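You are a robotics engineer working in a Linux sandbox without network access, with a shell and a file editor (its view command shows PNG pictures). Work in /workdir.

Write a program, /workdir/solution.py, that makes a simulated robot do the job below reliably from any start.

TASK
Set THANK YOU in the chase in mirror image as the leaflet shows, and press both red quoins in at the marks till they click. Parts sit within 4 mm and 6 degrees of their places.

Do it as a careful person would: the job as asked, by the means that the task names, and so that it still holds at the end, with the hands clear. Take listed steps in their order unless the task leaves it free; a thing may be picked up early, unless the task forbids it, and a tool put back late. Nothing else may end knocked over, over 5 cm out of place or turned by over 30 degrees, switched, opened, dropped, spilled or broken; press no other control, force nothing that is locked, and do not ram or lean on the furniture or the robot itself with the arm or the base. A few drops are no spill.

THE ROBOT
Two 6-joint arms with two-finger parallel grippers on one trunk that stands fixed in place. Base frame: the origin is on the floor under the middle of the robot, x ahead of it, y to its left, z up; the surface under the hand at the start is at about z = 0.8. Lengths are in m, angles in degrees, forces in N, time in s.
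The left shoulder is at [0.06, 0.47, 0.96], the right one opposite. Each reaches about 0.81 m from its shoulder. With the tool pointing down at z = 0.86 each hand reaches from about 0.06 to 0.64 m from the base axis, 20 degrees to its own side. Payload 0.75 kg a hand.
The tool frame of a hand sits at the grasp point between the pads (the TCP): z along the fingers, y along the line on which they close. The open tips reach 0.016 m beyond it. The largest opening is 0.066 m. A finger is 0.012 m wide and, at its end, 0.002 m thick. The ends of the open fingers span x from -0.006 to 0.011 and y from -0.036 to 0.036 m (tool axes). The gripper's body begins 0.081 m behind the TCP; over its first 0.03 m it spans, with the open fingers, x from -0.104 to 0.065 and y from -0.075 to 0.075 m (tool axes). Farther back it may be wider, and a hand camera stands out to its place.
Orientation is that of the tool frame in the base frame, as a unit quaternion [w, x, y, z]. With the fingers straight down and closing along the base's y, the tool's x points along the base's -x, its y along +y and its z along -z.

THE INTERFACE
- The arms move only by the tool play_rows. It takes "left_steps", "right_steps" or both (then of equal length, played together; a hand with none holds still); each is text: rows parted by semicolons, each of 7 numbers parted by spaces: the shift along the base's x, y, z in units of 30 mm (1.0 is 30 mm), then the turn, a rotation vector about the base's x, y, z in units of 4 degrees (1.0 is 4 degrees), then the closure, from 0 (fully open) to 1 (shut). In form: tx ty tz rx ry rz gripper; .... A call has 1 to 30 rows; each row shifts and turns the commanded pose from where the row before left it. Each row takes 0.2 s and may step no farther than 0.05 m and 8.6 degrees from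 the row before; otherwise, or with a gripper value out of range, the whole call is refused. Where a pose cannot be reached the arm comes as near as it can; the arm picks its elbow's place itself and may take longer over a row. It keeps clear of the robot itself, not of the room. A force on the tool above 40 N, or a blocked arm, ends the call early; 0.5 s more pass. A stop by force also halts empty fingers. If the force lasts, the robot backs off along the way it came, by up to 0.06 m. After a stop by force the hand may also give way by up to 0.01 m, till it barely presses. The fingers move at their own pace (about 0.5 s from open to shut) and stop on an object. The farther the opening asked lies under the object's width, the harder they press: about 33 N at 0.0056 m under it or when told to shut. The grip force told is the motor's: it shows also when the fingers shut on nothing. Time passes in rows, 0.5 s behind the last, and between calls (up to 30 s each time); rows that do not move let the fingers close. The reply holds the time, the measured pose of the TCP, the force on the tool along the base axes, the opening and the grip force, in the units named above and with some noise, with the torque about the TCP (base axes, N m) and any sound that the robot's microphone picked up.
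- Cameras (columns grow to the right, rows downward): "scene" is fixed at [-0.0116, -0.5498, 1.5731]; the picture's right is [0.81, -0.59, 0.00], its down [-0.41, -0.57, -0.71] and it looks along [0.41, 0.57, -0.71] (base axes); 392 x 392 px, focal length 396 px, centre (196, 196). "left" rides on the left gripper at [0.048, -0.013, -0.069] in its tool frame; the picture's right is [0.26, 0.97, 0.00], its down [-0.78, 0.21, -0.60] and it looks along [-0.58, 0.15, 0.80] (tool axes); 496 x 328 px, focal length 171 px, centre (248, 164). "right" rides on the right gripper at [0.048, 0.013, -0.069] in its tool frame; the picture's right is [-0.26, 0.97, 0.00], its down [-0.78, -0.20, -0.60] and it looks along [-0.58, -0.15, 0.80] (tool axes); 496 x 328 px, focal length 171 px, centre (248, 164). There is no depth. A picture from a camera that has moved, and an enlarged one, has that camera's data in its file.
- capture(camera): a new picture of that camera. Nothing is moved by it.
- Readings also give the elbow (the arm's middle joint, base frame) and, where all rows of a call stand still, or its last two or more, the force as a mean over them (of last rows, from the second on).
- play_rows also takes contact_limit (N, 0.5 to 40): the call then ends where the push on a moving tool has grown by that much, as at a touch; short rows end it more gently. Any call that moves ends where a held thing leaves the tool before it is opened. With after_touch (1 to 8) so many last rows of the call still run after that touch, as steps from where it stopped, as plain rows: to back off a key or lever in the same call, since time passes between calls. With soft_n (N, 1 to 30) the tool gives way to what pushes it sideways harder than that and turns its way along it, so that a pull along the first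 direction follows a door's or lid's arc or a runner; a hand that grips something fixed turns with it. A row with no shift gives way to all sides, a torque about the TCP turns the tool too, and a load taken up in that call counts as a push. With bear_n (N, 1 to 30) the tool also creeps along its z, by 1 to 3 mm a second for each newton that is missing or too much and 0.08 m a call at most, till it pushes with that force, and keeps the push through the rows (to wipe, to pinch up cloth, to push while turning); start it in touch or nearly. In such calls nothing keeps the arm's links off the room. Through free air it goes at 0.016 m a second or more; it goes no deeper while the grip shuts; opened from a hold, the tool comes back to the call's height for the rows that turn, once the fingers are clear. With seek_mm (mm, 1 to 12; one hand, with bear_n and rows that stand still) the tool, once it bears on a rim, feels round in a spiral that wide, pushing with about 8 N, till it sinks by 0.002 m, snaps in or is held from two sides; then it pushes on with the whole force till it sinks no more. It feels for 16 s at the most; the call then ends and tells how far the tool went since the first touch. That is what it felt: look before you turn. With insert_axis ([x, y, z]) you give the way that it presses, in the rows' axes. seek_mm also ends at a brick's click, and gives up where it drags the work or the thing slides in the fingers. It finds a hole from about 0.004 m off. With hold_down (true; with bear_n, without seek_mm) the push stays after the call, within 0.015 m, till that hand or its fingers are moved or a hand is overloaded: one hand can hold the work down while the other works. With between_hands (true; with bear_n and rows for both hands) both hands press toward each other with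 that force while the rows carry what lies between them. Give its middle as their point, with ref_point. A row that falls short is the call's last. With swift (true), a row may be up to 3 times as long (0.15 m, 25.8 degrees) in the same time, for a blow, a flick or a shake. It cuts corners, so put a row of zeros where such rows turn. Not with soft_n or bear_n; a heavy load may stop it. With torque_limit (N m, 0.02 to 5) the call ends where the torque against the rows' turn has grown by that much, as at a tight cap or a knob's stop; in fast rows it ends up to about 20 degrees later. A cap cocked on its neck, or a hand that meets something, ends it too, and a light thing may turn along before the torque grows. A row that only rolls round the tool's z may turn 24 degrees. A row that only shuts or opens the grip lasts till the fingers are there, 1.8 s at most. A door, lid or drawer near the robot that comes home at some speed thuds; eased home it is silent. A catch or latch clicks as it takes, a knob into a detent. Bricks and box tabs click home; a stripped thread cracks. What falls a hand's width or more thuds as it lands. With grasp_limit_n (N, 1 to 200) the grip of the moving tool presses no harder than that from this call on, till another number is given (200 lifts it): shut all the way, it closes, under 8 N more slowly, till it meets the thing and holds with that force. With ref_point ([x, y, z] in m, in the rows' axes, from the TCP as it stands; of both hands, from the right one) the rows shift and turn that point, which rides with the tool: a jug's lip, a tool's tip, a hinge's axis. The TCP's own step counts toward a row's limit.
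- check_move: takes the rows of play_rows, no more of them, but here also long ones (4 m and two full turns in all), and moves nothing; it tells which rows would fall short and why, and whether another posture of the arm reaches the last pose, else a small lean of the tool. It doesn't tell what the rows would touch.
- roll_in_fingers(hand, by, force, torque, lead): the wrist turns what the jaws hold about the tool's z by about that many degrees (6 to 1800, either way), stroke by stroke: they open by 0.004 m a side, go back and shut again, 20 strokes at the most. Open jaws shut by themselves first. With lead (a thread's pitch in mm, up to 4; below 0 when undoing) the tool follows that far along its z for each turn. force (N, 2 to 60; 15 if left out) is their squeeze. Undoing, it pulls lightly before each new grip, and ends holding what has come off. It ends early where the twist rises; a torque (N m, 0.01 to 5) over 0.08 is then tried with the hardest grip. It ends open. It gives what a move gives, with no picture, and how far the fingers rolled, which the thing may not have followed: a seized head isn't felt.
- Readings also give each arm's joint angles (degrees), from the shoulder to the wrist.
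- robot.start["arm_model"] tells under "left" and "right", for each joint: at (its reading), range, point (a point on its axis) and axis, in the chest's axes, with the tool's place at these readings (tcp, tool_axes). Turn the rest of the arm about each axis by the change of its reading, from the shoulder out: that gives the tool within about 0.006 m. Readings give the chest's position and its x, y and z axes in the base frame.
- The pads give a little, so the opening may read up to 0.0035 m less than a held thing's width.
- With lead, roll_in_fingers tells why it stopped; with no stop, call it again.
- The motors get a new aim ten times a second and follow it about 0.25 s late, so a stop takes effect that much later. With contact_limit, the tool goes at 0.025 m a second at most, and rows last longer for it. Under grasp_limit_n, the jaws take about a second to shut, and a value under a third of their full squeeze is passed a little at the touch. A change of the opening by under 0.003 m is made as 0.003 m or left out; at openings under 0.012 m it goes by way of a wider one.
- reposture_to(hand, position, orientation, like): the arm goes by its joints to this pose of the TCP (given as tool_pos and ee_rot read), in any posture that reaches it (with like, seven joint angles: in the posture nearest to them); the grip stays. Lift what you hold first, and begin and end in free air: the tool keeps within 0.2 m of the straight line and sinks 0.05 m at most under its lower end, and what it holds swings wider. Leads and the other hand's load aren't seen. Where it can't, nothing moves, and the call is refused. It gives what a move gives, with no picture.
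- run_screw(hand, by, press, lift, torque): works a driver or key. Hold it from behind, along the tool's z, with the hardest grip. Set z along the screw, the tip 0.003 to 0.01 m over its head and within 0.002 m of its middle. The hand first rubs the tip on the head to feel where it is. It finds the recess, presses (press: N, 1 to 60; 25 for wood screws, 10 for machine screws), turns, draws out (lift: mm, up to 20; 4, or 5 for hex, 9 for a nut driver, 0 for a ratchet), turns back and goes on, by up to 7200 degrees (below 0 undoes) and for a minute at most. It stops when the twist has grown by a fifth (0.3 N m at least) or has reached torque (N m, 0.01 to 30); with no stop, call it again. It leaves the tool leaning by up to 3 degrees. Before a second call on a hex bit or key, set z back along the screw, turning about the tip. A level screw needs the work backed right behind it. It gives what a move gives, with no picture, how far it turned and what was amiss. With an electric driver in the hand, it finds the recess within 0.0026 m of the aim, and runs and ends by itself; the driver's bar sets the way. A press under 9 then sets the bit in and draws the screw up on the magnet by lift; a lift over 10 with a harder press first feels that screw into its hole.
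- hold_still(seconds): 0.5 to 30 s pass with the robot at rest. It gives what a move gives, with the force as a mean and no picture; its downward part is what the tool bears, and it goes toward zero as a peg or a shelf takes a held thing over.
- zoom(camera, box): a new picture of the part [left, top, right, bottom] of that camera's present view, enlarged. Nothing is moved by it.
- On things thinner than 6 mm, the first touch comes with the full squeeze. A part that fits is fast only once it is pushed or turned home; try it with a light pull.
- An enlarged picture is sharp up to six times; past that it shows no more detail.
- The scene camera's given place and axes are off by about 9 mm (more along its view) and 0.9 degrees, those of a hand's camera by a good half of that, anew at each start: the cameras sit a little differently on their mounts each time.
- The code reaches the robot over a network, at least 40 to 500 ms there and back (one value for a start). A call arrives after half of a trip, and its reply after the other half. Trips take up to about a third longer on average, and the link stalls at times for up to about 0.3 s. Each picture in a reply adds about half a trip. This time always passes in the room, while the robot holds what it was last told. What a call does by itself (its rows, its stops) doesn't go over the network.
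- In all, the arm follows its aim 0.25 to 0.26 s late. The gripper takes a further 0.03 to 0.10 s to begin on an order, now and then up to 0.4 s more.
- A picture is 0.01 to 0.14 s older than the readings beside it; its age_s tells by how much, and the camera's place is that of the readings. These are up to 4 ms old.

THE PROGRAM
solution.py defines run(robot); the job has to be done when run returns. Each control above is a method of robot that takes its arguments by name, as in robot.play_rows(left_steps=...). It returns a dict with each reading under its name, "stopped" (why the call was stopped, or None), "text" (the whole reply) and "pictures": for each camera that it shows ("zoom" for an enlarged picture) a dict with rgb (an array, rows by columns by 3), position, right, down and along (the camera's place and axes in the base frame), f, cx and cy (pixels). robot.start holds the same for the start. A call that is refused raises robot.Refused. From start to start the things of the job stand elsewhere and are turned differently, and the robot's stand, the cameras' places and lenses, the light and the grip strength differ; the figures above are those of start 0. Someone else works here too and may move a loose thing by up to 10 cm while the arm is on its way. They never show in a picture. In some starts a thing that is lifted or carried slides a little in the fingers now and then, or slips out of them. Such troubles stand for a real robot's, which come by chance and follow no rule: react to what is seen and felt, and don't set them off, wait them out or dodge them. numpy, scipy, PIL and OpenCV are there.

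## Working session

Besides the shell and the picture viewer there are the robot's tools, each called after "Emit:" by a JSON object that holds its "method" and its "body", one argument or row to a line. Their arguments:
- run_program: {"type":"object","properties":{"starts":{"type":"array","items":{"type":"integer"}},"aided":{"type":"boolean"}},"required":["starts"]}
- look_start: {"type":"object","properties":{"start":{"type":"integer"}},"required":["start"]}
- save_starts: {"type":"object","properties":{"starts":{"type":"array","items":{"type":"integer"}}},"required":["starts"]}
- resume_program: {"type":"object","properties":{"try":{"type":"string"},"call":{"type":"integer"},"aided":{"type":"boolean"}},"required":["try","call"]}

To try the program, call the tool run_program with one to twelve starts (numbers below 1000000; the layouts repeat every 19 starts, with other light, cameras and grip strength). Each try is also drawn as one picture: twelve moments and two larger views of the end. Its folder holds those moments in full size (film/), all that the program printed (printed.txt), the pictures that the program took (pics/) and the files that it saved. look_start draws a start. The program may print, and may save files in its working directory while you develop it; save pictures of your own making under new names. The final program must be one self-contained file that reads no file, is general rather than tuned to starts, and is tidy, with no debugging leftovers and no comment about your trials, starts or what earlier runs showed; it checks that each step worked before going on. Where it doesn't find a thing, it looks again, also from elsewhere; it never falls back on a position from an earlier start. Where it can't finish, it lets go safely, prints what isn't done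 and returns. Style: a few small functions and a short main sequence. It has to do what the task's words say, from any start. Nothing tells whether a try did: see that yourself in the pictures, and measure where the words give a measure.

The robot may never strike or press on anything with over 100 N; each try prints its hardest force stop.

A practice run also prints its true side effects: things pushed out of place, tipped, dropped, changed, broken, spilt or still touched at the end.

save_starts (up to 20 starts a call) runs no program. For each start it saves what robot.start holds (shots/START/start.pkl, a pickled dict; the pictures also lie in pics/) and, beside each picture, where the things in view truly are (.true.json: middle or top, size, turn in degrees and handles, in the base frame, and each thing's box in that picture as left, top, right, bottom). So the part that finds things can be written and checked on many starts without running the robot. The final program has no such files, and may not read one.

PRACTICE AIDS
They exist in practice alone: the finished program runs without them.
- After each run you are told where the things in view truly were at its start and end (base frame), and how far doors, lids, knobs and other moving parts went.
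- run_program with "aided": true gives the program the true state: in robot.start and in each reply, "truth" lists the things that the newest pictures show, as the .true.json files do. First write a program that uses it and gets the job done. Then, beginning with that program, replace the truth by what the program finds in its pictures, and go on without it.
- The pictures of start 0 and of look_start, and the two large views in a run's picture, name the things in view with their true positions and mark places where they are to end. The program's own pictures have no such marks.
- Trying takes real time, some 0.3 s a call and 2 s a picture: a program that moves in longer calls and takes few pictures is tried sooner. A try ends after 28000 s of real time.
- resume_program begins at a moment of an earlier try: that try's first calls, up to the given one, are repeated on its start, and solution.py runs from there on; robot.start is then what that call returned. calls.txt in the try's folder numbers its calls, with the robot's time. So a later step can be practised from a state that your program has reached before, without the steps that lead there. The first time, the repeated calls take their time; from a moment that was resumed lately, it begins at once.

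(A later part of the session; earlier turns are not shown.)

View /workdir/tmp/a.png

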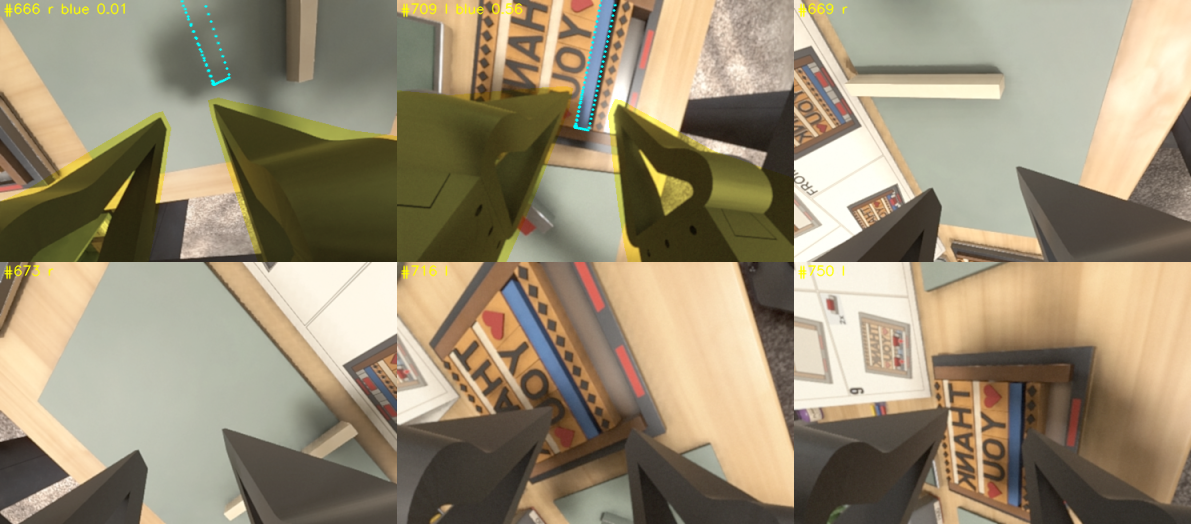

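```bash
cd /workdir && wc -l src/*.py && cat mk.sh st.sh nt.sh && cat src/main.py
```

```text
   171 src/arm.py
   135 src/calib.py
   217 src/find.py
   424 src/form.py
    55 src/geo.py
   266 src/grasp.py
    41 src/main.py
   160 src/room.py
   178 src/shapes.py
   130 src/survey.py
   172 src/vision.py
  1949 total
#!/bin/bash
# mk.sh main.py : dev build (src modules + dev/devlog.py + the given main) -> solution.py
cd /workdir; M="geo shapes vision find arm room calib survey grasp form"
(cat src/geo.py dev/devlog.py; for f in $M; do [ $f != geo ] && [ -f src/$f.py ] && cat src/$f.py; done; cat "$@") | grep -v '#DEVIMPORT' > solution.py; python3 -c "import solution"
#!/bin/bash
# st.sh run : troubles of every start of a run
for d in runs/$(printf %03d $1)_start*; do s=${d##*start}; echo "== $s ($((s%19))) $(tail -n 2 $d/printed.txt | cut -c1-150 | tr '\n' ' ')"; N=9999 W=${W:-90} ./nt.sh $1 $s 0 99999 "${2:-TROUBLE|HEARD.*stopped|Traceback|face [a-z]+ 0}|=====" | sed 's/HEARD (stopped in row [0-9]* //; s/the force on the tool passed its limit/LIMIT/; s/ (the readings.*//; s/TROUBLE the//; s/ part / /' | awk '/=====/{h=$3" "$4":";next}{if(h)printf "\n%s",h;h="";printf " %s;",$0}END{print ""}' | cut -c1-${C:-600}; done
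#!/bin/bash
# nt.sh run start from to [regex] : notes between two record numbers
awk -v a=$3 -v b=$4 '{n=substr($2,2)+0} n>=a&&n<=b' runs/$(printf %03d $1)_start$2/notes.txt | grep -E "${5:-.}" | grep -v travel | sed -E 's/^ *[0-9]+ //; s/ +/ /g; s/\[ /[/g' | cut -c1-${W:-120} | head -${N:-60}
from form import *  #DEVIMPORT


# ---------------------------------------------------------------- the job

def persist(room, step):
    for _ in range(5):
        try:
            return step(room)
        except Trouble as trouble:
            note("TROUBLE", trouble)  #DEV
            recover(room)
    raise Failure(f"the step '{step.__name__}' did not succeed")


def retire(room):
    """Sets down what is still held and takes both hands out of the work."""
    for arm in room.arms:
        if arm.held:
            put_aside(room, arm)
    for arm in list(room.busy):
        room.travel(arm, room.rest_pose(arm), alone=False)


def run(robot):
    room = Room(robot)
    room = Room(Counted(robot))  #DEV
    record('start',start={k:v for k,v in robot.start.items() if k!='pictures'},pics=[robot.start['pictures'][h] for h in SHOULDERS])  #DEV
    for step in (calibrate, survey, *[set_next] * PARTS, proofread):
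        try:
            persist(room, step)
            record('cal',chase=room.chase.pose) if step is calibrate else snapshot(room)  #DEV
        except (Failure, robot.Refused) as failure:
            print(f"Not done: {failure}. {len(room.placed)} of the {PARTS} parts are set; the two quoins come last.")
            break
        except Exception as e: note(traceback.format_exc());print('error',e);break  #DEV
    try:
        persist(room, retire)
    except (Failure, robot.Refused) as failure:
        print(f"The hands are not clear: {failure}.")
    print(len(room.placed),round(time.time()-_T0))  #DEV
```

```bash
cd /workdir && cat src/form.py
```

```text
from grasp import *  #DEVIMPORT


# ---------------------------------------------------------------- the form

LINES = [["border"], ["spacer"], [*"KNAHT"], ["spacer"], ["heart", *"UOY", "heart"], ["spacer"], ["border"], ["blue"]]
PARTS = 2 + sum(map(len, LINES)) + 2  # the side sticks, the lines from the far wall on, the quoins
INNER = np.array([80, 77.5]) * MM  # half the chase's inside
RELEASES = {"side": (0, -1), "spacer": (5, 8), "border": (8, 5), "blue": (15, 1.5)}  # lean and gap (mm) of a stick that is let go
# A part goes in short of its slot by one of the gaps (along the slot's y), leaning back by one of the rolls. The end toward
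# one of the ways (angles from x) comes down first, by tilt, to the entry height. It is pressed on by play till it touches,
# and the part is levelled. With slide (the roll that suits it best), the part then pushes all before it home.
Slot = collections.namedtuple("Slot", "kind pose ways tilt entry play gaps rolls slide", defaults=([0, 10, -10, 20, -20], None))


def flips(kind):
    """The turns that leave a part looking the same."""
    turns = [np.eye(4)] + [turn("z", np.pi)] * (kind not in GLYPHS or kind in "HNO")
    turns += [turn("x", np.pi) @ flip for flip in turns] * (kind in ("side", "spacer", "blue"))
    return shift(*SHAPES[kind].middle) @ np.array(turns) @ shift(*-SHAPES[kind].middle)


def staging(room, v, depth, before, behind):
    """How far short of v a line may be set down, so as to leave that much room before it and behind it."""
    rear = min([apply(inv(room.chase.pose) @ part.pose, part.shape.hull)[:, 1].min() for part in room.placed[2:]] + [INNER[1]])
    least, most = v + depth / 2 - rear + before * MM, v - depth / 2 + INNER[1] - behind * MM
    return np.arange(least, min(most, least + 0.04), 4 * MM) if least < most else [(least + most) / 2]


def block_slot(room, kinds, v, done):
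    """The next slot in a row of blocks, which is filled from the end that is farthest from the left shoulder."""
    first = room.placed[-done] if done else None
    way = np.sign(first.home[0, 3] if first else room.chase.pose[:3, 0] @ (room.chase.pose[:3, 3] - room.arms[0].shoulder))
    widths = np.array([SHAPES[kind].size[0] for kind in kinds])
    places = np.cumsum(widths) - widths / 2 - widths.sum() / 2 + way * MM
    slots = [Slot(kind, shift(u, v, FLOOR * MM), [(1 - way) * np.pi / 2], 0, 10 * MM, 0, []) for kind, u in zip(kinds, places)][::-int(way)]
    slots[-1] = slots[-1]._replace(tilt=15 * DEG, entry=16 * MM)
    if first:
        return slots[done]._replace(gaps=[first.gap])
    rows = [[slot._replace(gaps=[gap]) for slot in slots] for gap in staging(room, v, 34 * MM, 13, 24)]
    return min(rows, key=lambda row: sum(min(set_prices(room, room.arms[0], slot, all_grips(slot.kind))[0].min(), LIMIT) + 20 * slot.gaps[0] for slot in row))[0]


def loose_sides(room):
    """The ways in which a stick's first end may point: toward a side stick that isn't yet against its wall, else either."""
    plays = [(inv(part.pose) @ room.chase.pose @ part.home)[1, 3] for part in room.placed[:2]]
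    return (0, np.pi) if max(plays) < MM else [np.pi * (1 - np.argmax(plays))]


def next_slot(room):
    """The slot that is to be filled next, in the leaflet's order."""
    done, v = len(room.placed) - 2, INNER[1]
    if done < 0:
        side = 2 * done + 3
        return Slot("side", shift(side * 73.5 * MM, 0, FLOOR * MM) @ turn("z", -side * np.pi / 2), (0, np.pi), 6 * DEG, 3 * MM, MM / 2, [7 * MM], [0, 10, 18], 0)
    for line, kinds in enumerate(LINES):
        depth = SHAPES[kinds[0]].size[1]
        if done < len(kinds):
            v -= depth / 2
            if len(kinds) > 1:
                return block_slot(room, kinds, v, done)
            stick = Slot(kinds[0], shift(0, v, FLOOR * MM), (0, np.pi), 6 * DEG, 11 * MM, MM, [])
            if line < 2:
                return stick._replace(gaps=staging(room, v, depth, *[(6, 94), (11, 72)][line]), ways=loose_sides(room))
            return stick._replace(gaps=staging(room, v, depth, 3, 8)[:2], rolls=[15], slide=15)
        done, v = done - len(kinds), v - depth
    return Slot("quoin", shift((2 * done - 1) * 34 * MM, -69 * MM, FLOOR * MM), [np.pi / 2], 0, 12 * MM, 2.25 * MM, [0], [0])


def tuck(slot, way, gap, roll, flip, setbacks=0):
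    """The part's poses in the chase's axes: five on its way in; with a slide, two for that and two to let it go."""
    shape, facing = SHAPES[slot.kind], turn("z", way)
    half, entry, middle = abs(facing[:3, 0]) @ shape.size / 2, slot.entry / MM, -slot.play / MM
    start, push = -6.5 - min(setbacks, 3), 3 + 0.75 * min(setbacks, 3)
    last = middle if slot.kind == "quoin" else middle / 2
    wide = gap + 6 * MM * bool(slot.slide)  # the frame is lower than the line ahead
    steps = [(start, wide, entry + 24, 1, roll), (start, wide, entry, 1, roll), (push, wide, entry, 1, roll), (push, gap, entry / 2, 0.2, roll), (last, gap, -3, 0, roll)]
    if slot.slide is not None:
        lean, spare = RELEASES[slot.kind] if slot.slide or not roll else (roll, 1.5)
        steps += [(middle, gap, 1.5, 0, roll), (middle, 0, 1.5, 0, roll), (middle, spare * MM, 1, 0, lean), (middle, spare * MM, -2, 0, lean)]
    return np.array([slot.pose @ shift(y=-short) @ facing @ shift(half + slot.play + x * MM, 0, z * MM) @ turn("y", share * slot.tilt)
                     @ shift(-half) @ inv(facing) @ seated(shape, turn("x", lean * DEG) @ flip, 0) for x, short, z, share, lean in steps])


# ---------------------------------------------------------------- choosing a way to the slot

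def standoff(room, slot, poses, widths):
    """How far short of its slot a stick stays because the front finger meets the line ahead; poses are in the chase's axes."""
    points = apply(inv(slot.pose) @ poses, finger_points(widths - GIVE))
    low = points[..., 2] < (0 if slot.kind == "side" else room.placed[-1].shape.size[2] + MM)
    return ((points[..., 1] - SHAPES[slot.kind].size[1] / 2) * low).max(-1)


def set_prices(room, arm, slot, grips, slack=0):
    """The price of each grip with each way of setting the part, and these ways."""
    options = list(itertools.product(slot.ways, slot.gaps, slot.rolls, flips(slot.kind)))
    paths = room.chase.pose @ np.array([tuck(slot, *option) for option in options])
    above, entered, down, end = (lifted(paths[:, i], rise * MM) @ grips.poses[:, None] for i, rise in [(0, 0), (2, 0), (4, 3), (-1, 3)])
    stages = [end, down, entered, above] + ([] if slot.slide is None else [paths[:, 6] @ grips.poses[:, None]])
    extras = [0.08 * abs(roll - (slot.slide or 0)) + 20 * (gap - min(slot.gaps)) for _, gap, roll, _ in options]
    levers = -np.outer((grips.poses @ PAD)[:, 0, 3], [np.cos(way) * flip[0, 0] for way, _, _, flip in options])  # by which the first end turns the part
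    prices = grips.prices[:, None] + effort(arm, *stages) + extras + 10 * levers.clip(0) + 0.4 * len(arm.setbacks) * RNG.random(len(options))
    if slot.kind == "quoin":  # held by its ends, or aslant, it would tip over when pressed
        prices += 7 * (grips.widths[:, None] > 0.02) + 5 * (1 + end[..., 2, 2])
    things = [thing for thing in room.things() if thing not in room.loose or thing.kind != slot.kind]
    fixed = [thing for thing in things if thing not in room.placed[2:]]

    def risks(g, o):
        price = 0.5 * risk(entered[g, o], hand_points(grips.widths[g]), things)
        if slot.slide is None:
            return price + risk(end[g, o], hand_points(grips.widths[g] + PLAY), things)
        short = standoff(room, slot, paths[o, 6] @ grips.poses[g], grips.widths[g])
        return price + risk(end[g, o], hand_points(grips.widths[g] + PLAY), fixed) + 0.3 * (short / MM - 3).clip(0)

    return vetted(prices, risks, slack), options


def direct_plan(room, arm, slot, grips):
    if not len(grips.poses):
        return Plan()
    prices, options = set_prices(room, arm, slot, grips)
    g, o = least(prices)
    return Plan(prices[g, o], g, functools.partial(insert, room, arm, slot, options[o]))


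def resting_plan(room, arm, part, slot, grips):
    best = Plan()
    for plan, place in itertools.islice(rest_plans(room, arm, part, grips, np.eye(4)), 6):
        if plan.price + 2 < best.price - 1.5:
            pose, part.pose = part.pose, place
            onward = min(direct_plan(room, hand, slot, picks(room, hand, part, slack=1)[0]).price for hand in room.arms)
            best, part.pose = min(best, plan._replace(price=plan.price + min(onward, 8) + 2), key=lambda plan: plan.price), pose
    return best


def turning_plan(room, arm, part, slot, grips):
    """A way to lay the part on its side, from where it can be stood up."""
    sides = [turn("y", np.pi / 2) @ turn("z", angle * DEG) for angle in ((0, 90, 180, 270) if part.kind in GLYPHS else (90, 270))]
    plans = [plan for side in sides for plan, _ in itertools.islice(rest_plans(room, arm, part, grips, side), 1)]
    plan = min(plans + [Plan()], key=lambda plan: plan.price)
    onward = min(direct_plan(room, hand, slot, all_grips(part.kind)).price for hand in room.arms)
    return plan._replace(price=plan.price + 7 + onward + room.detours)


def passing_plan(room, arm, part, slot, grips):
    takes = all_grips(part.kind)
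    takes = affordable(takes._replace(prices=set_prices(room, room.other(arm), slot, takes, 2)[0].min(1)))
    plan = pass_plan(room, arm, part, grips, takes) if len(takes.poses) else Plan()
    return plan._replace(price=plan.price + 2.5)


def best_plan(room, slot, choices):
    """Of (arm, part, grips) choices the one that leads best to the slot, with its plan."""
    plans, toll = [direct_plan(room, arm, slot, grips) for arm, _, grips in choices], max(room.detours - 1, 0)
    for i in np.argsort([grips.prices.min() for *_, grips in choices])[:3]:
        arm, part, grips = choices[i]
        for planner, extra in [(resting_plan, 4), (passing_plan, 4 if part.shape.stick else np.inf), (turning_plan, 9)]:
            if min(plan.price for plan in plans) > grips.prices.min() + extra + toll:
                plan = planner(room, arm, part, slot, grips)
                plans[i] = min(plans[i], plan._replace(price=plan.price + toll), key=lambda plan: plan.price)
    i = np.argmin([plan.price for plan in plans] + [2 * LIMIT + toll])
    if i == len(plans):
        for part in [part for part in room.things() if part.kind == slot.kind and part in room.loose]:
            room.lose(part)
        raise Trouble(f"there is no way to bring a {slot.kind} part to its place")
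    note("plan", slot.kind, choices[i][0].name, plans[i].step.func.__name__, [plan.price for plan in plans])  #DEV
    return i, plans[i]


# ---------------------------------------------------------------- setting a part

def side_view(arm, holder):
    """This hand's view of what the other one holds."""
    view = arm.look()
    for box in SHAPES["hand"].boxes:
        view.mask(apply(inv(view.camera) @ holder.pose, corners(*box)))
    return view


def watch_chase(room, arm):
    """Takes a look that fixes the chase, and what the hand holds, as seen from here. Where the other hand
    stands by, its look from the side is lined up with this one by the chase, and may stand in for it."""
    views, others = [arm.look(WIDE)], room.things(room.chase, room.clutter)
    held = [Thing(arm.held.part.kind, arm.pose @ inv(arm.held.grip))] if arm.held else []
    if held and room.other(arm) in room.busy:
        views.append(side_view(room.other(arm), arm))
    sigma = np.r_[3 * MM, 3 * MM, 2 * MM, 0.6 * DEG, 0.6 * DEG, 1.2 * DEG]
    fits = [track([view], Thing("chase", flat(room.chase.pose)), others + held, sigma) for view in views]
    fits = [(view, pose) for view, (pose, seen, jumped) in zip(views, fits) if seen > 0.33 and not jumped]
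    if not fits:
        room.astray = True
        raise Trouble("the chase is not where it was")
    room.move_chase(fits[0][1])
    for view, pose in fits:
        view.camera = room.chase.pose @ inv(pose) @ view.camera
    if held:
        feel(arm, views, others + [room.chase])
    return views[0]


def misfit(room, part, goal):
    """How far each corner of the part is from where it would be at the goal, in the chase's axes."""
    return apply(inv(room.chase.pose) @ part.pose, part.shape.hull) - apply(goal, part.shape.hull)


def carry(room, arm, *poses):
    """Takes the held part slowly through poses in the chase's axes; it may touch on the way."""
    go(arm, *room.chase.pose @ np.array(poses) @ arm.held.grip, pace=0.007, touch=True)


def slide(room, arm, slot, path):
    """Pushes the held stick home with all that lies before it, and sets it down with room for the fingers."""
    ahead, part = slot.pose[:3, 1], arm.held.part
    short = standoff(room, slot, path[6] @ arm.held.grip, arm.held.width)
    for overshoot in (4.5, 8, 12):
        carry(room, arm, *path[5:6][:overshoot < 5], frame(p=(overshoot * MM - short) * ahead) @ path[6])
        watch_chase(room, arm)
        shorts = -misfit(room, part, path[6]) @ ahead
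        note("slid", shorts.min() / MM, shorts.max() / MM, short / MM)  #DEV
        if shorts.mean() < max(short + 2.5 * MM, 4 * MM):
            break
    else:
        carry(room, arm, path[5], path[2], path[0])
        raise Trouble(f"the {part.kind} part can't be pushed home")
    carry(room, arm, *path[7:])
    for other in room.placed[2:]:
        other.pose = room.chase.pose @ other.home


def lock(room, arm, seat):
    """Sets the held quoin on its seat and presses it till it snaps; where it doesn't, tries beside the seat."""
    part, lead = arm.held.part, np.zeros(3)
    for attempt, (u, v) in enumerate([(0, 0), (0, 0), (0, -1), (1, 0), (-1, 0), (0, 1)]):
        goal = shift(u * MM, v * MM) @ seat
        for tolerance in np.array([0, 1.3, 1.6, 2, 2.5, 3])[attempt == 0:] * MM:
            off = misfit(room, part, goal)
            note("lock", off.mean(0) / MM, np.ptp(off, axis=0) / MM)  #DEV
            if arm.snapped or norm(off.mean(0)[:2]) < tolerance:
                break
            lead = np.clip(lead - 0.4 * off.mean(0) * (1, 1, 0), -2 * MM, 2 * MM)
            carry(room, arm, frame(p=lead + (0, 0, 6 * MM)) @ goal, frame(p=lead - (0, 0, MM)) @ goal)
            watch_chase(room, arm)
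        if misfit(room, part, goal)[:, 2].max() > 6 * MM or not arm.bear(part.middle, (12, 22, 29, 35, 45)[:4 + (attempt > 1)]) or arm.snapped:
            break
        watch_chase(room, arm)
    if not arm.snapped:
        carry(room, arm, lifted(seat, 0.015), lifted(seat, 0.04))
        put_aside(room, arm)
        raise Trouble("the quoin does not snap")


def insert(room, arm, slot, option):
    part, planned, path = arm.held.part, arm.held.grip, tuck(slot, *option, len(arm.setbacks))
    room.travel(arm, room.chase.pose @ path[0] @ planned)
    if part.kind not in GLYPHS:
        room.face(room.other(arm), apply(room.chase.pose @ path[1], part.shape.hull * 1.3), distance=0.26, beside=arm.pose)
    watch_chase(room, arm)
    if (abs(untwist(inv(planned @ PAD) @ arm.held.grip @ PAD)) > np.repeat([6 * MM, 7 * DEG], 3)).any():
        return  # the part sits otherwise in the fingers than the plan assumed
    arm.snapped = False
    carry(room, arm, path[0] @ frame(p=0.006 * arm.held.grip[:3, 2]), *path[1:5])
    watch_chase(room, arm)
    rises = misfit(room, part, path[4])[:, 2] - 3 * MM
    note("inserted", part.kind, option[:3], "rise", rises.min() / MM, rises.max() / MM, (untwist(inv(room.chase.pose @ path[4]) @ part.pose) / np.repeat([MM, DEG], 3)).round(1))  #DEV
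    if rises.max() > (6.5 if slot.kind in ("side", "quoin") else 8) * MM:
        carry(room, arm, lifted(inv(room.chase.pose) @ part.pose, 0.02), path[0])
        raise Trouble(f"the {part.kind} part did not go in")
    if slot.slide is not None:
        slide(room, arm, slot, path)
    if slot.kind == "quoin":
        lock(room, arm, lifted(path[4], 3 * MM))
    let_go(arm, PLAY, np.array([0, 0, 0.04]))
    part.home, part.gap = slot.pose, option[1] if slot.slide is None else max(RELEASES[slot.kind][1], 0) * MM
    part.pose = room.chase.pose @ slot.pose @ shift(y=-part.gap)
    room.loose.remove(part)
    room.placed.append(part)
    room.unchecked = slot.kind != "quoin" and arm


def overview(room, arm, points, count, views=()):
    """Adds looks at points in the chase from new sides; their cameras are kept in the chase's axes."""
    views = list(views)
    for _ in range(count):
        room.face(arm, points, in_room(room, views), 0.13)
        views.append(chase_view(room, arm))
    return views


def chase_view(room, arm):
    view = watch_chase(room, arm)
    view.camera = inv(room.chase.pose) @ view.camera
    return view


def in_room(room, views):
    """Copies of views that are kept in the chase's axes, with their cameras in the base frame."""
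    views = [copy.copy(view) for view in views]
    for view in views:
        view.camera = room.chase.pose @ view.camera
    return views


def examine(room, views, part):
    """Where and how well the views show a part in the chase, whether it is out of place, and its misreading."""
    shape, half, views = part.shape, part.shape.size[0] / 2, in_room(room, views)
    lifts = [shift(way * half) @ turn("y", way * np.arctan(rise * MM / half / 2)) @ shift(-way * half) for way in (-1, 1) for rise in (10, 18)]
    sigma = np.r_[1.5 * MM, 2 * MM, 0.5 * MM, 1.2 * DEG, 0.4 * MM * shape.lever[4], 1.2 * MM * shape.lever[5]]
    pose, seen, jumped = track(views, part, room.things(part, room.clutter), sigma, lifts + topplings(shape, (20, 45, 90)))
    errors = abs(apply(inv(part.pose) @ pose, shape.hull) - shape.hull).max(0)
    note("placed", part.kind, (untwist(inv(part.pose) @ pose) / np.repeat([MM, DEG], 3)).round(1), seen, "JUMPED" * int(jumped))  #DEV
    return pose, seen, seen < 0.3 or (errors > np.array([8, 12, 4.5]) * MM).any(), misreading(room, views, part, pose)


def inspect(room, arm):
    """Checks that the part set last is the right one and stands as it was meant to; else it counts as loose again."""
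    part = room.placed[-1]
    views = [chase_view(room, arm)] if part.kind in GLYPHS else overview(room, arm, apply(part.pose, part.shape.hull), 2)
    pose, seen, amiss, reading = examine(room, views, part)
    if amiss or reading:
        pose, seen, amiss, reading = examine(room, overview(room, arm, apply(part.pose, part.shape.hull), 2, views), part)
    part.pose, room.unchecked = pose, None
    if amiss or reading:
        room.loose.append(room.placed.pop())
        if reading:
            correct(part, *reading)
        elif seen < 0.35:
            room.lose(part)
        raise Trouble(f"the {part.kind} part does not stand as it should")


def draw_near(room):
    """Hooks a shut hand into the chase and pulls it a little toward the robot."""
    room.drawn, count, points = True, 8000, hand_points(0)
    way = min((room.chase.pose @ turn("z", np.arange(4) * np.pi / 2))[:, :3, 0], key=lambda way: way[0])
    depths, (bearings, leans, rolls) = RNG.uniform(-0.07, 0.075, count), RNG.random((3, count)) * [[2 * np.pi], [40 * DEG], [2 * np.pi]]
    hooks = frame(p=room.chase.pose[:3, 3] + np.outer(depths, way)) @ turn("z", bearings) @ turn("y", np.pi + leans) @ turn("z", rolls) @ frame(p=-TIP)
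    hooks[:, 2, 3] += TABLE + (FLOOR + 3) * MM - apply(hooks, finger_points(0))[..., 2].min(1)
    prices = np.array([effort(arm, hooks, lifted(hooks, 0.04)) for arm in room.arms]) + 20 * (0.075 - depths) + 6 * abs(hooks[:, :3, 2] @ way)
    prices = vetted(prices, lambda a, i: 9 * risk(hooks[i], points, room.things()))
    if prices.min() < LIMIT:
        a, i = least(prices)
        arm, pulls = room.arms[a], frame(p=np.outer(range(200), way * MM)) @ hooks[i]
        touch = np.argmax(clearance(pulls, points, room.things()) < 0)
        arm.opening = 0
        room.travel(arm, lifted(hooks[i], 0.04))
        watch_chase(room, arm)
        room.astray = True
        go(arm, hooks[i], pulls[touch + 38], pulls[touch + 32], lifted(pulls[touch + 32], 0.04), pace=0.007, touch=True)
        note("drawn", arm.name, depths[i], leans[i] / DEG, touch)  #DEV


def out_of_reach(room, slot):
    arms = room.arms if SHAPES[slot.kind].stick else room.arms[:1]
    return min(direct_plan(room, arm, slot, all_grips(slot.kind)).price for arm in arms) > 6.5


def advance(room, slot):
    """Does the next step that brings a part to the slot. What lies loose in the chase comes first, if only to be put aside."""
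    for arm in room.arms:
        if arm.held and arm.held.part.kind != slot.kind:
            return put_aside(room, arm)
        if arm.held:
            return best_plan(room, slot, [(arm, arm.held.part, present_grip(arm))])[1].step()
    if not room.drawn and out_of_reach(room, slot):
        return draw_near(room)
    strays = [part for part in room.loose if abs(apply(inv(room.chase.pose), part.middle[None])).max() < 0.095]
    choices = [(arm, part, *picks(room, arm, part)) for part in strays or room.loose if strays or part.kind == slot.kind for arm in room.arms]
    choices = [choice for choice in choices if choice[3]]
    for arm, part, grips, takes in sorted(choices, key=lambda choice: choice[2].prices.min()):
        if part.kind != slot.kind:
            return take(room, arm, part, *takes[grips.prices.argmin()])
    i, plan = best_plan(room, slot, [choice[:3] for choice in choices])
    take(room, *choices[i][:2], *choices[i][3][plan.grip])


def recover(room):
    """Notes where the hands had trouble and what they have dropped, and lifts them out of the work."""
    for arm in room.busy:
        arm.setbacks.append(arm.pose)
        if arm.held:
            arm.grip(0)
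        if arm.held and not holding(arm):
            arm.held.part.pose = arm.pose @ inv(arm.held.grip)
            room.lose(arm.held.part)
            arm.held, room.astray = None, True
            arm.grip(arm.width + 2 * PLAY)
        if arm.pose[2, 3] < 0.86:
            arm.move(lifted(arm.pose, 0.02), arm.raised(arm.pose, 0.89), pace=0.015, touch=True)


def set_next(room):
    """Brings the next part to its slot, by way of a mat or of the other hand where it has to be turned."""
    count, slot = len(room.placed), next_slot(room)
    note("=====", slot.kind, count)  #DEV
    room.detours = 0
    for arm in room.arms:
        arm.setbacks = []
    for _ in range(30):
        try:
            if room.astray:
                follow_chase(room, max(room.arms, key=lambda arm: (bool(arm.held), arm in room.busy)))
            while room.lost:
                search(room, room.lost[0])
            if len(room.placed) == count:
                advance(room, slot)
            if room.unchecked:
                inspect(room, room.unchecked)
            if len(room.placed) > count:
                return
        except Trouble as trouble:
            note("TROUBLE", trouble)  #DEV
            recover(room)
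    raise Failure(f"no {slot.kind} part got to its place")


def proofread(room):
    """Looks over the locked form and checks that each part is in its place."""
    for part in room.placed:
        part.pose = room.chase.pose @ part.home
    views = overview(room, room.arms[0], apply(room.chase.pose, room.chase.shape.hull), 3)
    doubted = [part for part in room.placed if examine(room, views, part)[2]]
    amiss = [part.kind for part in doubted if examine(room, overview(room, room.arms[0], apply(part.pose, part.shape.hull), 2), part)[2]]
    if amiss:
        raise Failure(f"these parts don't seem to be in their places: {', '.join(amiss)}")
```

```bash
cd /workdir && cat src/geo.py src/shapes.py src/vision.py
```

```text
import collections
import copy
import functools
import itertools

import cv2
import numpy as np
from numpy.linalg import inv, norm
from scipy.optimize import linear_sum_assignment
from scipy.spatial.transform import Rotation
from scipy.special import expit

MM, DEG = 1e-3, np.pi / 180
TABLE, MAT = 0.8, 0.808
RNG = np.random.default_rng(0)


# ---------------------------------------------------------------- poses

def frame(R=np.eye(3), p=(0, 0, 0)):
    """Pose(s) from rotation matrices and positions."""
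    R, p = np.asarray(R), np.asarray(p)
    M = np.zeros(np.broadcast_shapes(R.shape[:-2], p.shape[:-1]) + (4, 4))
    M[..., :3, :3], M[..., :3, 3], M[..., 3, 3] = R, p, 1
    return M


def shift(x=0, y=0, z=0):
    return frame(p=(x, y, z))


def turn(axis, angle):
    """Pose(s) turned about "x", "y" or "z"."""
    i, j = {"x": (1, 2), "y": (2, 0), "z": (0, 1)}[axis]
    M = np.tile(np.eye(4), np.shape(angle) + (1, 1))
    M[..., i, i] = M[..., j, j] = np.cos(angle)
    M[..., j, i], M[..., i, j] = np.sin(angle), -np.sin(angle)
    return M


def twist(x):
    """Pose(s) from a shift and a rotation vector."""
    return frame(Rotation.from_rotvec(x[..., 3:]).as_matrix(), x[..., :3])


def untwist(M):
    return np.concatenate([M[..., :3, 3], Rotation.from_matrix(M[..., :3, :3]).as_rotvec()], -1)


def apply(M, points):
    return points @ np.swapaxes(M[..., :3, :3], -1, -2) + M[..., None, :3, 3]


def corners(lo, hi):
    return np.array(list(itertools.product(*zip(lo, hi))))
from geo import *  #DEVIMPORT


# ---------------------------------------------------------------- what the things look like

def arc(x, y, radius, start, end):
    return [(x + radius * np.cos(a), y + radius * np.sin(a)) for a in np.linspace(start, end, 9) * DEG]


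def mirrored(half):
    return half + [(-x, y) for x, y in half[::-1]]


def rectangle(x, y, a, b):
    return [(x - a, y - b), (x + a, y - b), (x + a, y + b), (x - a, y + b)]


GLYPHS = {  # block width and the outlines on its face, in mm
    "T": (25, [mirrored([(2.7, -15.1), (2.7, 9.7), (10.5, 9.7), (10.5, 15.1)])]),
    "H": (26, [mirrored([(5.6, -2.8), (5.6, -15.1), (11.1, -15.1), (11.1, 15.1), (5.6, 15.1), (5.6, 2.8)])]),
    "A": (28, [mirrored([(5, -9.3), (6.9, -15.1), (12.2, -15.1), (3.4, 15.1)]), [(0, 6.9), (3.5, -4), (-3.5, -4)]]),
    "N": (27, [[(-11.6, 15.1), (-6.1, 15.1), (-6.1, -5.2), (5.5, 15.1), (11.6, 15.1),
                (11.6, -15.1), (6.1, -15.1), (6.1, 5.2), (-5.5, -15.1), (-11.6, -15.1)]]),
    "K": (26, [[(11.1, 15.1), (11.1, -15.1), (5.5, -15.1), (5.5, -5.9), (2, -1.8), (-5.1, -15.1),
                (-11.1, -15.1), (-1.7, 3), (-11.1, 15.1), (-3.9, 15.1), (5.5, 3), (5.5, 15.1)]]),
    "Y": (27, [mirrored([(2.8, -15.1), (2.8, -2.4), (11.7, 15.1), (5.6, 15.1), (0.1, 4.2)])]),
    "O": (27, [arc(0, 3.55, r, 0, 180) + arc(0, -3.55, r, 180, 360) for r in (11.6, 6.1)]),
    "U": (26, [[(-11.1, 15.1)] + arc(0, -4, 11.1, 180, 360) + [(11.1, 15.1), (5.6, 15.1)]
               + arc(0, -4, 5.6, 360, 180) + [(-5.6, 15.1)]]),
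    "heart": (26, [mirrored([(0.1, -11.5)] + arc(5.5, 4.05, 5.65, -37, 168))]),
}
COLOUR_BOUNDS = {  # soft planes in the logarithms of red/green, green/blue and brightness
    "wood": [(38, -3, -1.8, -5.5), (-42, 48, 1.9, -2.7), (-4, -28, 0.3, 23)],
    "ink": [(58, -56, -4, 4.3), (-26, -40, -0.5, 16.6), (-27, 44, -0.1, 3.1)],
    "red": [(23, -26, 0.9, -3.5), (-1, 44, 2.1, 4)],
    "brown": [(64, -62, -3.9, 3.8), (-45, 21, 1.1, 12.2), (16, 42, 3.8, -4.4)],
    "pale": [(68, 10, 7, -2.1), (-40, -37, -6.1, 17.2), (-46, 50, 3.6, -2.1), (25, -31, -0.2, 6.9)],
    "blue": [(-26, 32, 2.2, 8.3), (-1, -40, -1.5, -4.3)],
    "iron": [(30, 0, 0, 4), (-30, 0, 0, 4), (0, 25, 0, 5.5), (0, -25, 0, 5.5), (0, 0, -8, 2)],
    "table": [(40, 0, 0, -1), (-20, 20, 0, 4), (0, 15, 2, -1)],
    "paper": [(-40, -40, 0, 7), (0, 0, 10, -4)],
    "mat": [(-100, 0, 0, -1), (0, 50, 0, 1)],
    "steel": [(0, 0, 0, 0.3)],
}
COLOURS = [*COLOUR_BOUNDS, "type"]  # type is wood, ink or red


class Shape:
    """A rigid thing as boxes, with points sampled on its edges and on its faces (sizes given in mm)."""

    def __init__(self, step):
        self.step, self.boxes = step, []
        self.edges = np.zeros((0, 4, 3))  # place, direction, the normals of both faces
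        self.skin = np.zeros((0, 2, 3))  # place, normal
        self.colour = np.zeros(0, int)

    def edge(self, a, b, normal, other, density=1):
        a, b = np.array(a, float), np.array(b, float)
        count = int(norm(b - a) / self.step * density + 0.6)
        rows = [[(a + (b - a) * (i + 0.5) / count) * MM, (b - a) / norm(b - a), normal, other] for i in range(count)]
        self.edges = np.concatenate([self.edges, np.reshape(rows, (-1, 4, 3))])

    def face(self, lo, hi, normal, colour, step):
        counts = np.maximum(np.round(abs(np.array(hi) - lo) / step), 1)
        grid = itertools.product(*[a + (b - a) * (np.arange(n) + 0.5) / n for a, b, n in zip(lo, hi, counts)])
        rows = np.array([[np.array(p) * MM, normal] for p in grid])
        self.skin = np.concatenate([self.skin, rows])
        self.colour = np.r_[self.colour, [COLOURS.index(colour)] * len(rows)]

    def box(self, lo, hi, colour, top=1.2):
        ends, axes = np.array([lo, hi], float), np.eye(3)
        self.boxes.append(ends * MM)
        for i, a in itertools.product(range(3), (0, 1)):
            side, j = ends.copy(), (i + 1) % 3
            side[:, i] = ends[a, i]
            self.face(*side, axes[i] * (2 * a - 1), colour, self.step * (top if (i, a) == (2, 1) else 2))
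            for b in (0, 1):
                side[:, j] = ends[b, j]
                short = norm(side[1] - side[0]) < np.ptp(ends, axis=0).max() / 5  # a stick's ends have to count
                self.edge(*side, axes[i] * (2 * a - 1), axes[j] * (2 * b - 1), 3 if short else 1)
        return self

    def hull(self):
        return np.concatenate([corners(*box) for box in self.boxes])

    def size(self):
        return np.ptp(self.hull, axis=0)

    @property
    def stick(self):
        return self.size[0] > 5 * self.size[1]

    def middle(self):
        return (self.hull.min(0) + self.hull.max(0)) / 2

    def lever(self):
        """The shifts and turns that move the thing's outline by about one unit."""
        squares = self.edges[:, 0].var(0)
        return np.r_[1, 1, 1, 0.8 / np.sqrt(squares.sum() - squares)]

    def pattern(self, outlines, z, colour):
        """Outlines drawn on the top face."""
        up, depth = (0, 0, 1), np.full(len(self.skin), -99.0)
        for outline in outlines:
            for a, b in zip(outline, outline[1:] + outline[:1]):
                self.edge((*a, z), (*b, z), up, up)
            inside = np.array([cv2.pointPolygonTest(np.float32(outline), tuple(p / MM), True) for p in self.skin[:, 0, :2]])
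            depth = np.minimum(abs(depth), abs(inside)) * np.where((depth > 0) ^ (inside > 0), 1, -1)
        top = self.skin[:, 1, 2] > 0.5
        self.colour[top & (depth > 0)], self.skin[top, 0, 2] = COLOURS.index(colour), z * MM
        plain = ~top | (abs(depth) > 0.9)
        self.skin, self.colour = self.skin[plain], self.colour[plain]
        return self


BODY, FLOOR = 20.5, 8


def solid(length, width, height, colour, step, top=1.2):
    return Shape(step).box((-length / 2, -width / 2, 0), (length / 2, width / 2, height), colour, top)


def chase_shape():
    shape, up = Shape(7), (0, 0, 1)
    for lo, hi in [((-92, -89.5), (92, -77.5)), ((-92, 77.5), (92, 89.5)),
                   ((-92, -77.5), (-80, 77.5)), ((80, -77.5), (92, 77.5))]:
        shape.boxes.append(np.array([(*lo, 0), (*hi, 18)]) * MM)
        shape.face((*lo, 18), (*hi, 18), up, "iron", 6)
    shape.boxes.append(np.array([(-80, -77.5, 0), (80, 77.5, FLOOR)]) * MM)
    for x in (-34, 34):
        shape.face((x - 20, -85.5, 18), (x + 20, -81.5, 18), up, "iron", 2.7)
    shape.pattern([rectangle(x, -83.5, 20, 3) for x in (-34, 34)], 18, "red")
    for outline, foot, way in [(rectangle(0, 0, 92, 89.5), 0, 1), (rectangle(0, 0, 80, 77.5), FLOOR, -1)]:
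        for a, b in zip(np.array(outline), np.roll(outline, -1, 0)):
            out = way * np.cross([*(b - a), 0], up) / norm(b - a)
            shape.edge((*a, 18), (*b, 18), up, up)
            shape.edge((*a, foot), (*b, foot), out, out)
            for z, normal in [(0, 4 * out), (18, -4 * out)] * (way > 0):  # the table beside the frame
                shape.face((*a, z) + 3 * out, (*b, z) + 3 * out, normal, "table", 5)
    return shape


def leaflet_shape():
    """The lower part of the leaflet's face, with its foot along x."""
    shape, up = Shape(8), (0, 0, 1)
    shape.boxes.append(np.array([(-225, 0, -120), (225, 300, 0)]) * MM)
    shape.face((-205, 2, 0), (205, 26, 0), up, "paper", 12)
    shape.face((-205, -7, 4), (205, -7, 4), up, "table", 12)
    for a, b in [((-210, 0), (210, 0)), ((-210, 0), (-210, 90)), ((210, 0), (210, 90))]:
        shape.edge((*a, 0), (*b, 0), up, up)
    return shape


def fingers_shape():
    """The outline of the open fingers as their camera sees it, in the tool's axes."""
    shape, seen = Shape(3), (0.45, 0, -0.9)
    for side in (-1, 1):
        for ends in [((8.5, 35.3, 15), (14.3, 48.5, -14)), ((7.4, 33.2, 16), (-0.4, 33.2, 16)), ((-1.8, 33.3, 15), (-12, 36, -14))]:
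            shape.edge(*np.multiply(ends, (1, side, 1)), seen, seen)
        shape.face((0, side * 34, -10), (7, side * 34, 13), seen, "iron", 3)
    shape.boxes.append(np.array([(-12, -48, -14), (14, 48, 16)]) * MM)
    return shape


SHAPES = {name: solid(width, 34, BODY, "wood", 3, 0.9).pattern(outlines, 22.5, "red" if name == "heart" else "ink")
          for name, (width, outlines) in GLYPHS.items()}
SHAPES.update(
    side=solid(154, 13, 18, "brown", 4.5), spacer=solid(132, 10, 18, "pale", 4.5), blue=solid(132, 13, 18, "blue", 4.5),
    border=solid(132, 13, BODY, "wood", 4.5, 0.6).pattern(
        [[(x - 4.8, 0), (x, -4.8), (x + 4.8, 0), (x, 4.8)] for x in range(-60, 61, 12)], 22.3, "ink"),
    quoin=solid(50, 14.5, 15.3, "steel", 3).box((-14.7, -5.4, 15.3), (14.7, 5.4, 34.3), "red"),
    block=solid(26.5, 34, 21, "type", 3), stick=solid(132, 13, 21, "type", 4.5),
    mat=solid(206, 321, 8, "mat", 10), clutter=solid(200, 400, 75, "type", 50),
    chase=chase_shape(), leaflet=leaflet_shape(), fingers=fingers_shape())
from shapes import *  #DEVIMPORT


# ---------------------------------------------------------------- matching shapes to pictures

FULL = 127  # evidence is kept in signed bytes


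def ramp(x, zero, one):
    return np.clip((x - zero) / (one - zero), 0, 1)


def colour_maps(log):
    """How well each pixel fits each of COLOURS, from -1 to 1."""
    red, green, blue = np.moveaxis(log, -1, 0)
    tones = np.stack([red - green, green - blue, green - 4.5, np.ones_like(red)])
    maps = [expit(np.tensordot(np.float32(planes), tones, 1)).prod(0) for planes in COLOUR_BOUNDS.values()]
    return np.stack(maps + [np.max(maps[:3], 0)], -1) * 2 - 1


def hidden(eye, points, boxes, margin=0.3 * MM):
    """Which points have one of the boxes between them and the eye."""
    ray = points - eye
    ray[abs(ray) < 1e-9] = 1e-9
    ends = (np.array(boxes)[:, :, None] + [[[margin]], [[-margin]]] - eye) / ray
    enter, leave = ends.min(1).max(-1), ends.max(1).min(-1)
    return ((enter < leave) & (enter < 1) & (leave > 0)).any(0)


class View:
    """A picture, its camera's pose and the evidence for edges and colours in it."""

    def __init__(self, picture, camera, free=None, balance=0):
        self.camera, self.f = camera, picture["f"]
        self.rgb = picture["rgb"]  #DEV
        self.centre = np.array([picture["cx"], picture["cy"]]) - 0.5
        self.image = cv2.GaussianBlur(np.float32(picture["rgb"]), (0, 0), 0.8) + 12
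        self.log = np.log(self.image) - np.float32(balance)
        self.free = np.ones(self.log.shape[:2], np.float32) if free is None else free
        self.blurred = {}
        self.edges = self.skin = slice(None)  # which of a shape's points count

    def evidence(self, blur):
        """Per pixel: the edges' doubled angle as a vector, whether the view is free, and the colours; all times FULL."""
        level = round(2 * np.log2(max(blur, 0.7)))
        if None not in self.blurred:
            dx, dy = (cv2.Sobel(self.log, cv2.CV_32F, *d) / 8 for d in ((1, 0), (0, 1)))
            xx, xy, yy = (dx * dx).mean(2), (dx * dy).mean(2), (dy * dy).mean(2)
            peak = cv2.dilate(xx + yy, np.ones((3, 3))) + 0.015 ** 2
            maps = np.dstack([(yy - xx) / peak, -2 * xy / peak, np.ones_like(xx), colour_maps(self.log)])
            self.blurred[None] = np.int8(np.round(FULL * maps * self.free[..., None]))
        if level not in self.blurred:
            sigma = 2 ** (level / 2)
            maps = cv2.GaussianBlur(np.float32(self.blurred[None]), (0, 0), sigma)
            maps[..., :2] *= np.hypot(1, sigma / 1.1)
            maps[..., :2] /= np.maximum(norm(maps[..., :2], axis=2, keepdims=True) / FULL, 1)
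            self.blurred[level] = np.pad(np.int8(np.round(maps)), ((1, 1), (1, 1), (0, 0)))
        return self.blurred[level]

    def pixels(self, points):
        return self.f * points[..., :2] / np.maximum(points[..., 2:], MM) + self.centre

    def mask(self, points):
        """Blinds the view within the outline of points in the camera's axes."""
        cv2.fillConvexPoly(self.free, cv2.convexHull(np.int32(np.clip(self.pixels(points), -9999, 9999))), 0)

    def project(self, poses, points):
        """Columns, rows and depths of the points for each pose."""
        K = np.array([[self.f, 0, self.centre[0]], [0, self.f, self.centre[1]], [0, 0, 1]])
        P = np.float32(K @ (inv(self.camera) @ poses)[:, :3]).reshape(-1, 4)
        u, v, depth = (P @ np.float32(np.c_[points, np.ones(len(points))].T)).reshape(len(poses), 3, -1).swapaxes(0, 1)
        depth = np.maximum(depth, np.float32(MM))
        return u / depth, v / depth, depth

    def facing(self, poses, points, normals):
        """The cosine between each normal and the way to the camera."""
        eye = np.float32(np.einsum("kij,ki->kj", poses[:, :3, :3], self.camera[:3, 3] - poses[:, :3, 3]))
        return (eye @ np.float32(normals.T) - np.float32((points * normals).sum(1))) / norm(eye, axis=1, keepdims=True)

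    def score(self, shape, poses, blur, every=1):
        """For each pose: the summed evidence of edges, the edges in view, and the same for colours."""
        maps = self.evidence(blur * self.f / np.median(norm(poses[:, :3, 3] - self.camera[:3, 3], axis=1)))
        height, width, depth = maps.shape
        flat = maps.ravel()

        def index(u, v):
            return (np.int32(np.clip(v + 1.5, 0, height - 1)) * width + np.int32(np.clip(u + 1.5, 0, width - 1))) * depth

        P, D, A, B = shape.edges[self.edges][::every].swapaxes(0, 1)
        (u, v, z), (u2, v2, _) = self.project(poses, P), self.project(poses, P + D * MM)
        du, dv, at = u2 - u, v2 - v, index(u, v)
        length = np.sqrt(du * du + dv * dv) + 1e-6
        a, b = self.facing(poses, P, A), self.facing(poses, P, B)
        weight = np.minimum(length * z / (self.f * MM), 1) * (np.maximum(a, b) > 0)
        weight *= np.where(np.minimum(a, b) > 0, np.minimum(np.minimum(a, b) * 4, 1), 1)
        along = (flat[at] * (du * du - dv * dv) + flat[at + 1] * (2 * du * dv)) / length ** 2
        (S, N), colour = shape.skin[self.skin][::every].swapaxes(0, 1), shape.colour[self.skin][::every]
        spot, area = index(*self.project(poses, S)[:2]), np.clip(self.facing(poses, S, N), 0, 1)
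        return np.array([(weight * along).sum(1), (weight * flat[at + 2]).sum(1),
                         (area * flat[spot + 3 + colour]).sum(1), (area * flat[spot + 2]).sum(1)]) * (every / FULL)

    def sample(self, image, uv):
        uv = np.float32(uv)
        return cv2.remap(image, uv[..., 0], uv[..., 1], cv2.INTER_LINEAR, borderMode=cv2.BORDER_CONSTANT)

    def nearest_edges(self, uv, normal, reach):
        """How far along each normal the picture has an edge, and how strong it is."""
        steps = np.arange(-reach - 1, reach + 1.01, 0.5)
        line = uv[:, None] + steps[:, None] * normal[:, None]
        sideways = normal[:, None, ::-1] * [1, -1]
        profile = sum(self.sample(self.image, line + k * sideways) for k in (-1.5, 0, 1.5)) + 1
        slope = norm((profile[:, 2:] - profile[:, :-2]) / profile.mean(1, keepdims=True), axis=2)
        before, here, after, steps = slope[:, :-2], slope[:, 1:-1], slope[:, 2:], steps[2:-2]
        free = self.sample(self.free, line) > 0.99
        strength = norm(np.log(profile[:, 3:-1] / profile[:, 1:-3]), axis=2) * (free[:, :-4] & free[:, 4:])
        worth = (here >= before) * (here > after) * np.minimum(strength, 0.12) * np.exp(-(steps / reach) ** 2)
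        best = np.arange(len(uv)), worth.argmax(1)
        bend = np.minimum(before[best] - 2 * here[best] + after[best], -1e-6)
        return steps[best[1]] + 0.25 * ((before[best] - after[best]) / bend).clip(-1, 1), strength[best] * (worth[best] > 0)

    def matches(self, shape, pose, reach):
        """The shape's visible edge points with the picture's lines near them, as rows of linear equations."""
        M = inv(self.camera) @ pose
        eye, (P, D, A, B) = inv(M)[:3, 3], shape.edges[self.edges].swapaxes(0, 1)
        a, b = (((eye - P) * N).sum(1) / norm(eye - P, axis=1) for N in (A, B))
        ok = (np.maximum(a, b) > 0) & (abs(np.minimum(a, b)) > 0.1) & (apply(M, P)[:, 2] > 0.02)
        ok[np.argmax(a)] = True
        P, D = P[ok], D[ok]
        seen = apply(M, P)
        uv, scale = self.pixels(seen), self.f / max(np.median(seen[:, 2]), 0.02)
        normal = (self.pixels(apply(M, P + D * MM)) - uv)[:, ::-1] * [1, -1]
        normal /= norm(normal, axis=1, keepdims=True) + 1e-9
        reach = np.clip(round(reach * scale), 2, 12)
        error, strength = self.nearest_edges(uv, normal, reach)
        slope = np.c_[normal, -(normal * (uv - self.centre)).sum(1) / self.f] * self.f / np.maximum(seen[:, 2:], MM)
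        slope, noise = slope @ M[:3, :3], max(1, self.f / 300)
        return np.c_[slope, np.cross(P, slope), error, ramp(strength, 0.015, 0.05) / noise ** 2, np.full(len(P), reach / 3)]


def merit(views, shape, poses, blur, every=1):
    edge, edges, colour, skin = sum(view.score(shape, poses, blur, every) for view in views)
    return edge - 0.25 * edges + 0.5 * (colour - 0.15 * skin)


def jiggled(shape, poses, spread, count):
    """Random poses round each of the given ones, which come first."""
    x = RNG.normal(size=(len(poses), count, 6)) * spread * (np.arange(count) > 0)[:, None]
    return poses[:, None] @ shift(*shape.middle) @ twist(x.reshape(-1, 6)).reshape(-1, count, 4, 4) @ shift(*-shape.middle)


def climb(views, shape, poses, blurs, count=40, every=3, free=1, cost=lambda poses: 0):
    """Random search from each pose, coarse to fine."""
    for blur in np.array(blurs) * MM:
        tries = jiggled(shape, poses, 0.7 * blur * shape.lever * free, count)
        flat = tries.reshape(-1, 4, 4)
        merits = np.concatenate([merit(views, shape, part, blur, every) - cost(part) for part in np.array_split(flat, len(flat) // 1000 + 1)])
        merits = merits.reshape(-1, count)
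        poses = tries[np.arange(len(poses)), merits.argmax(1)]
    return poses, merits.max(1)


def refine(views, shape, pose, sigma, reaches=(2, 1.5, 1), centre=None):
    """The pose that fits the edges best, held to the first one (or centre) by sigma, and how firmly the edges fix it."""
    start, prior = pose if centre is None else centre, np.diag(np.asarray(sigma) ** -2.0)
    for reach in reaches:
        rows = np.concatenate([view.matches(shape, pose, reach * MM) for view in views])
        J, (error, trust, scale), x = rows[:, :6], rows[:, 6:].T, np.zeros(6)
        for _ in range(5):
            weighted = J.T * trust / (1 + ((error - J @ x) / scale) ** 2) ** 2
            x = np.linalg.solve(weighted @ J + prior, weighted @ error - prior @ untwist(inv(start) @ pose))
        pose = pose @ twist(x)
    return pose, weighted @ J
```

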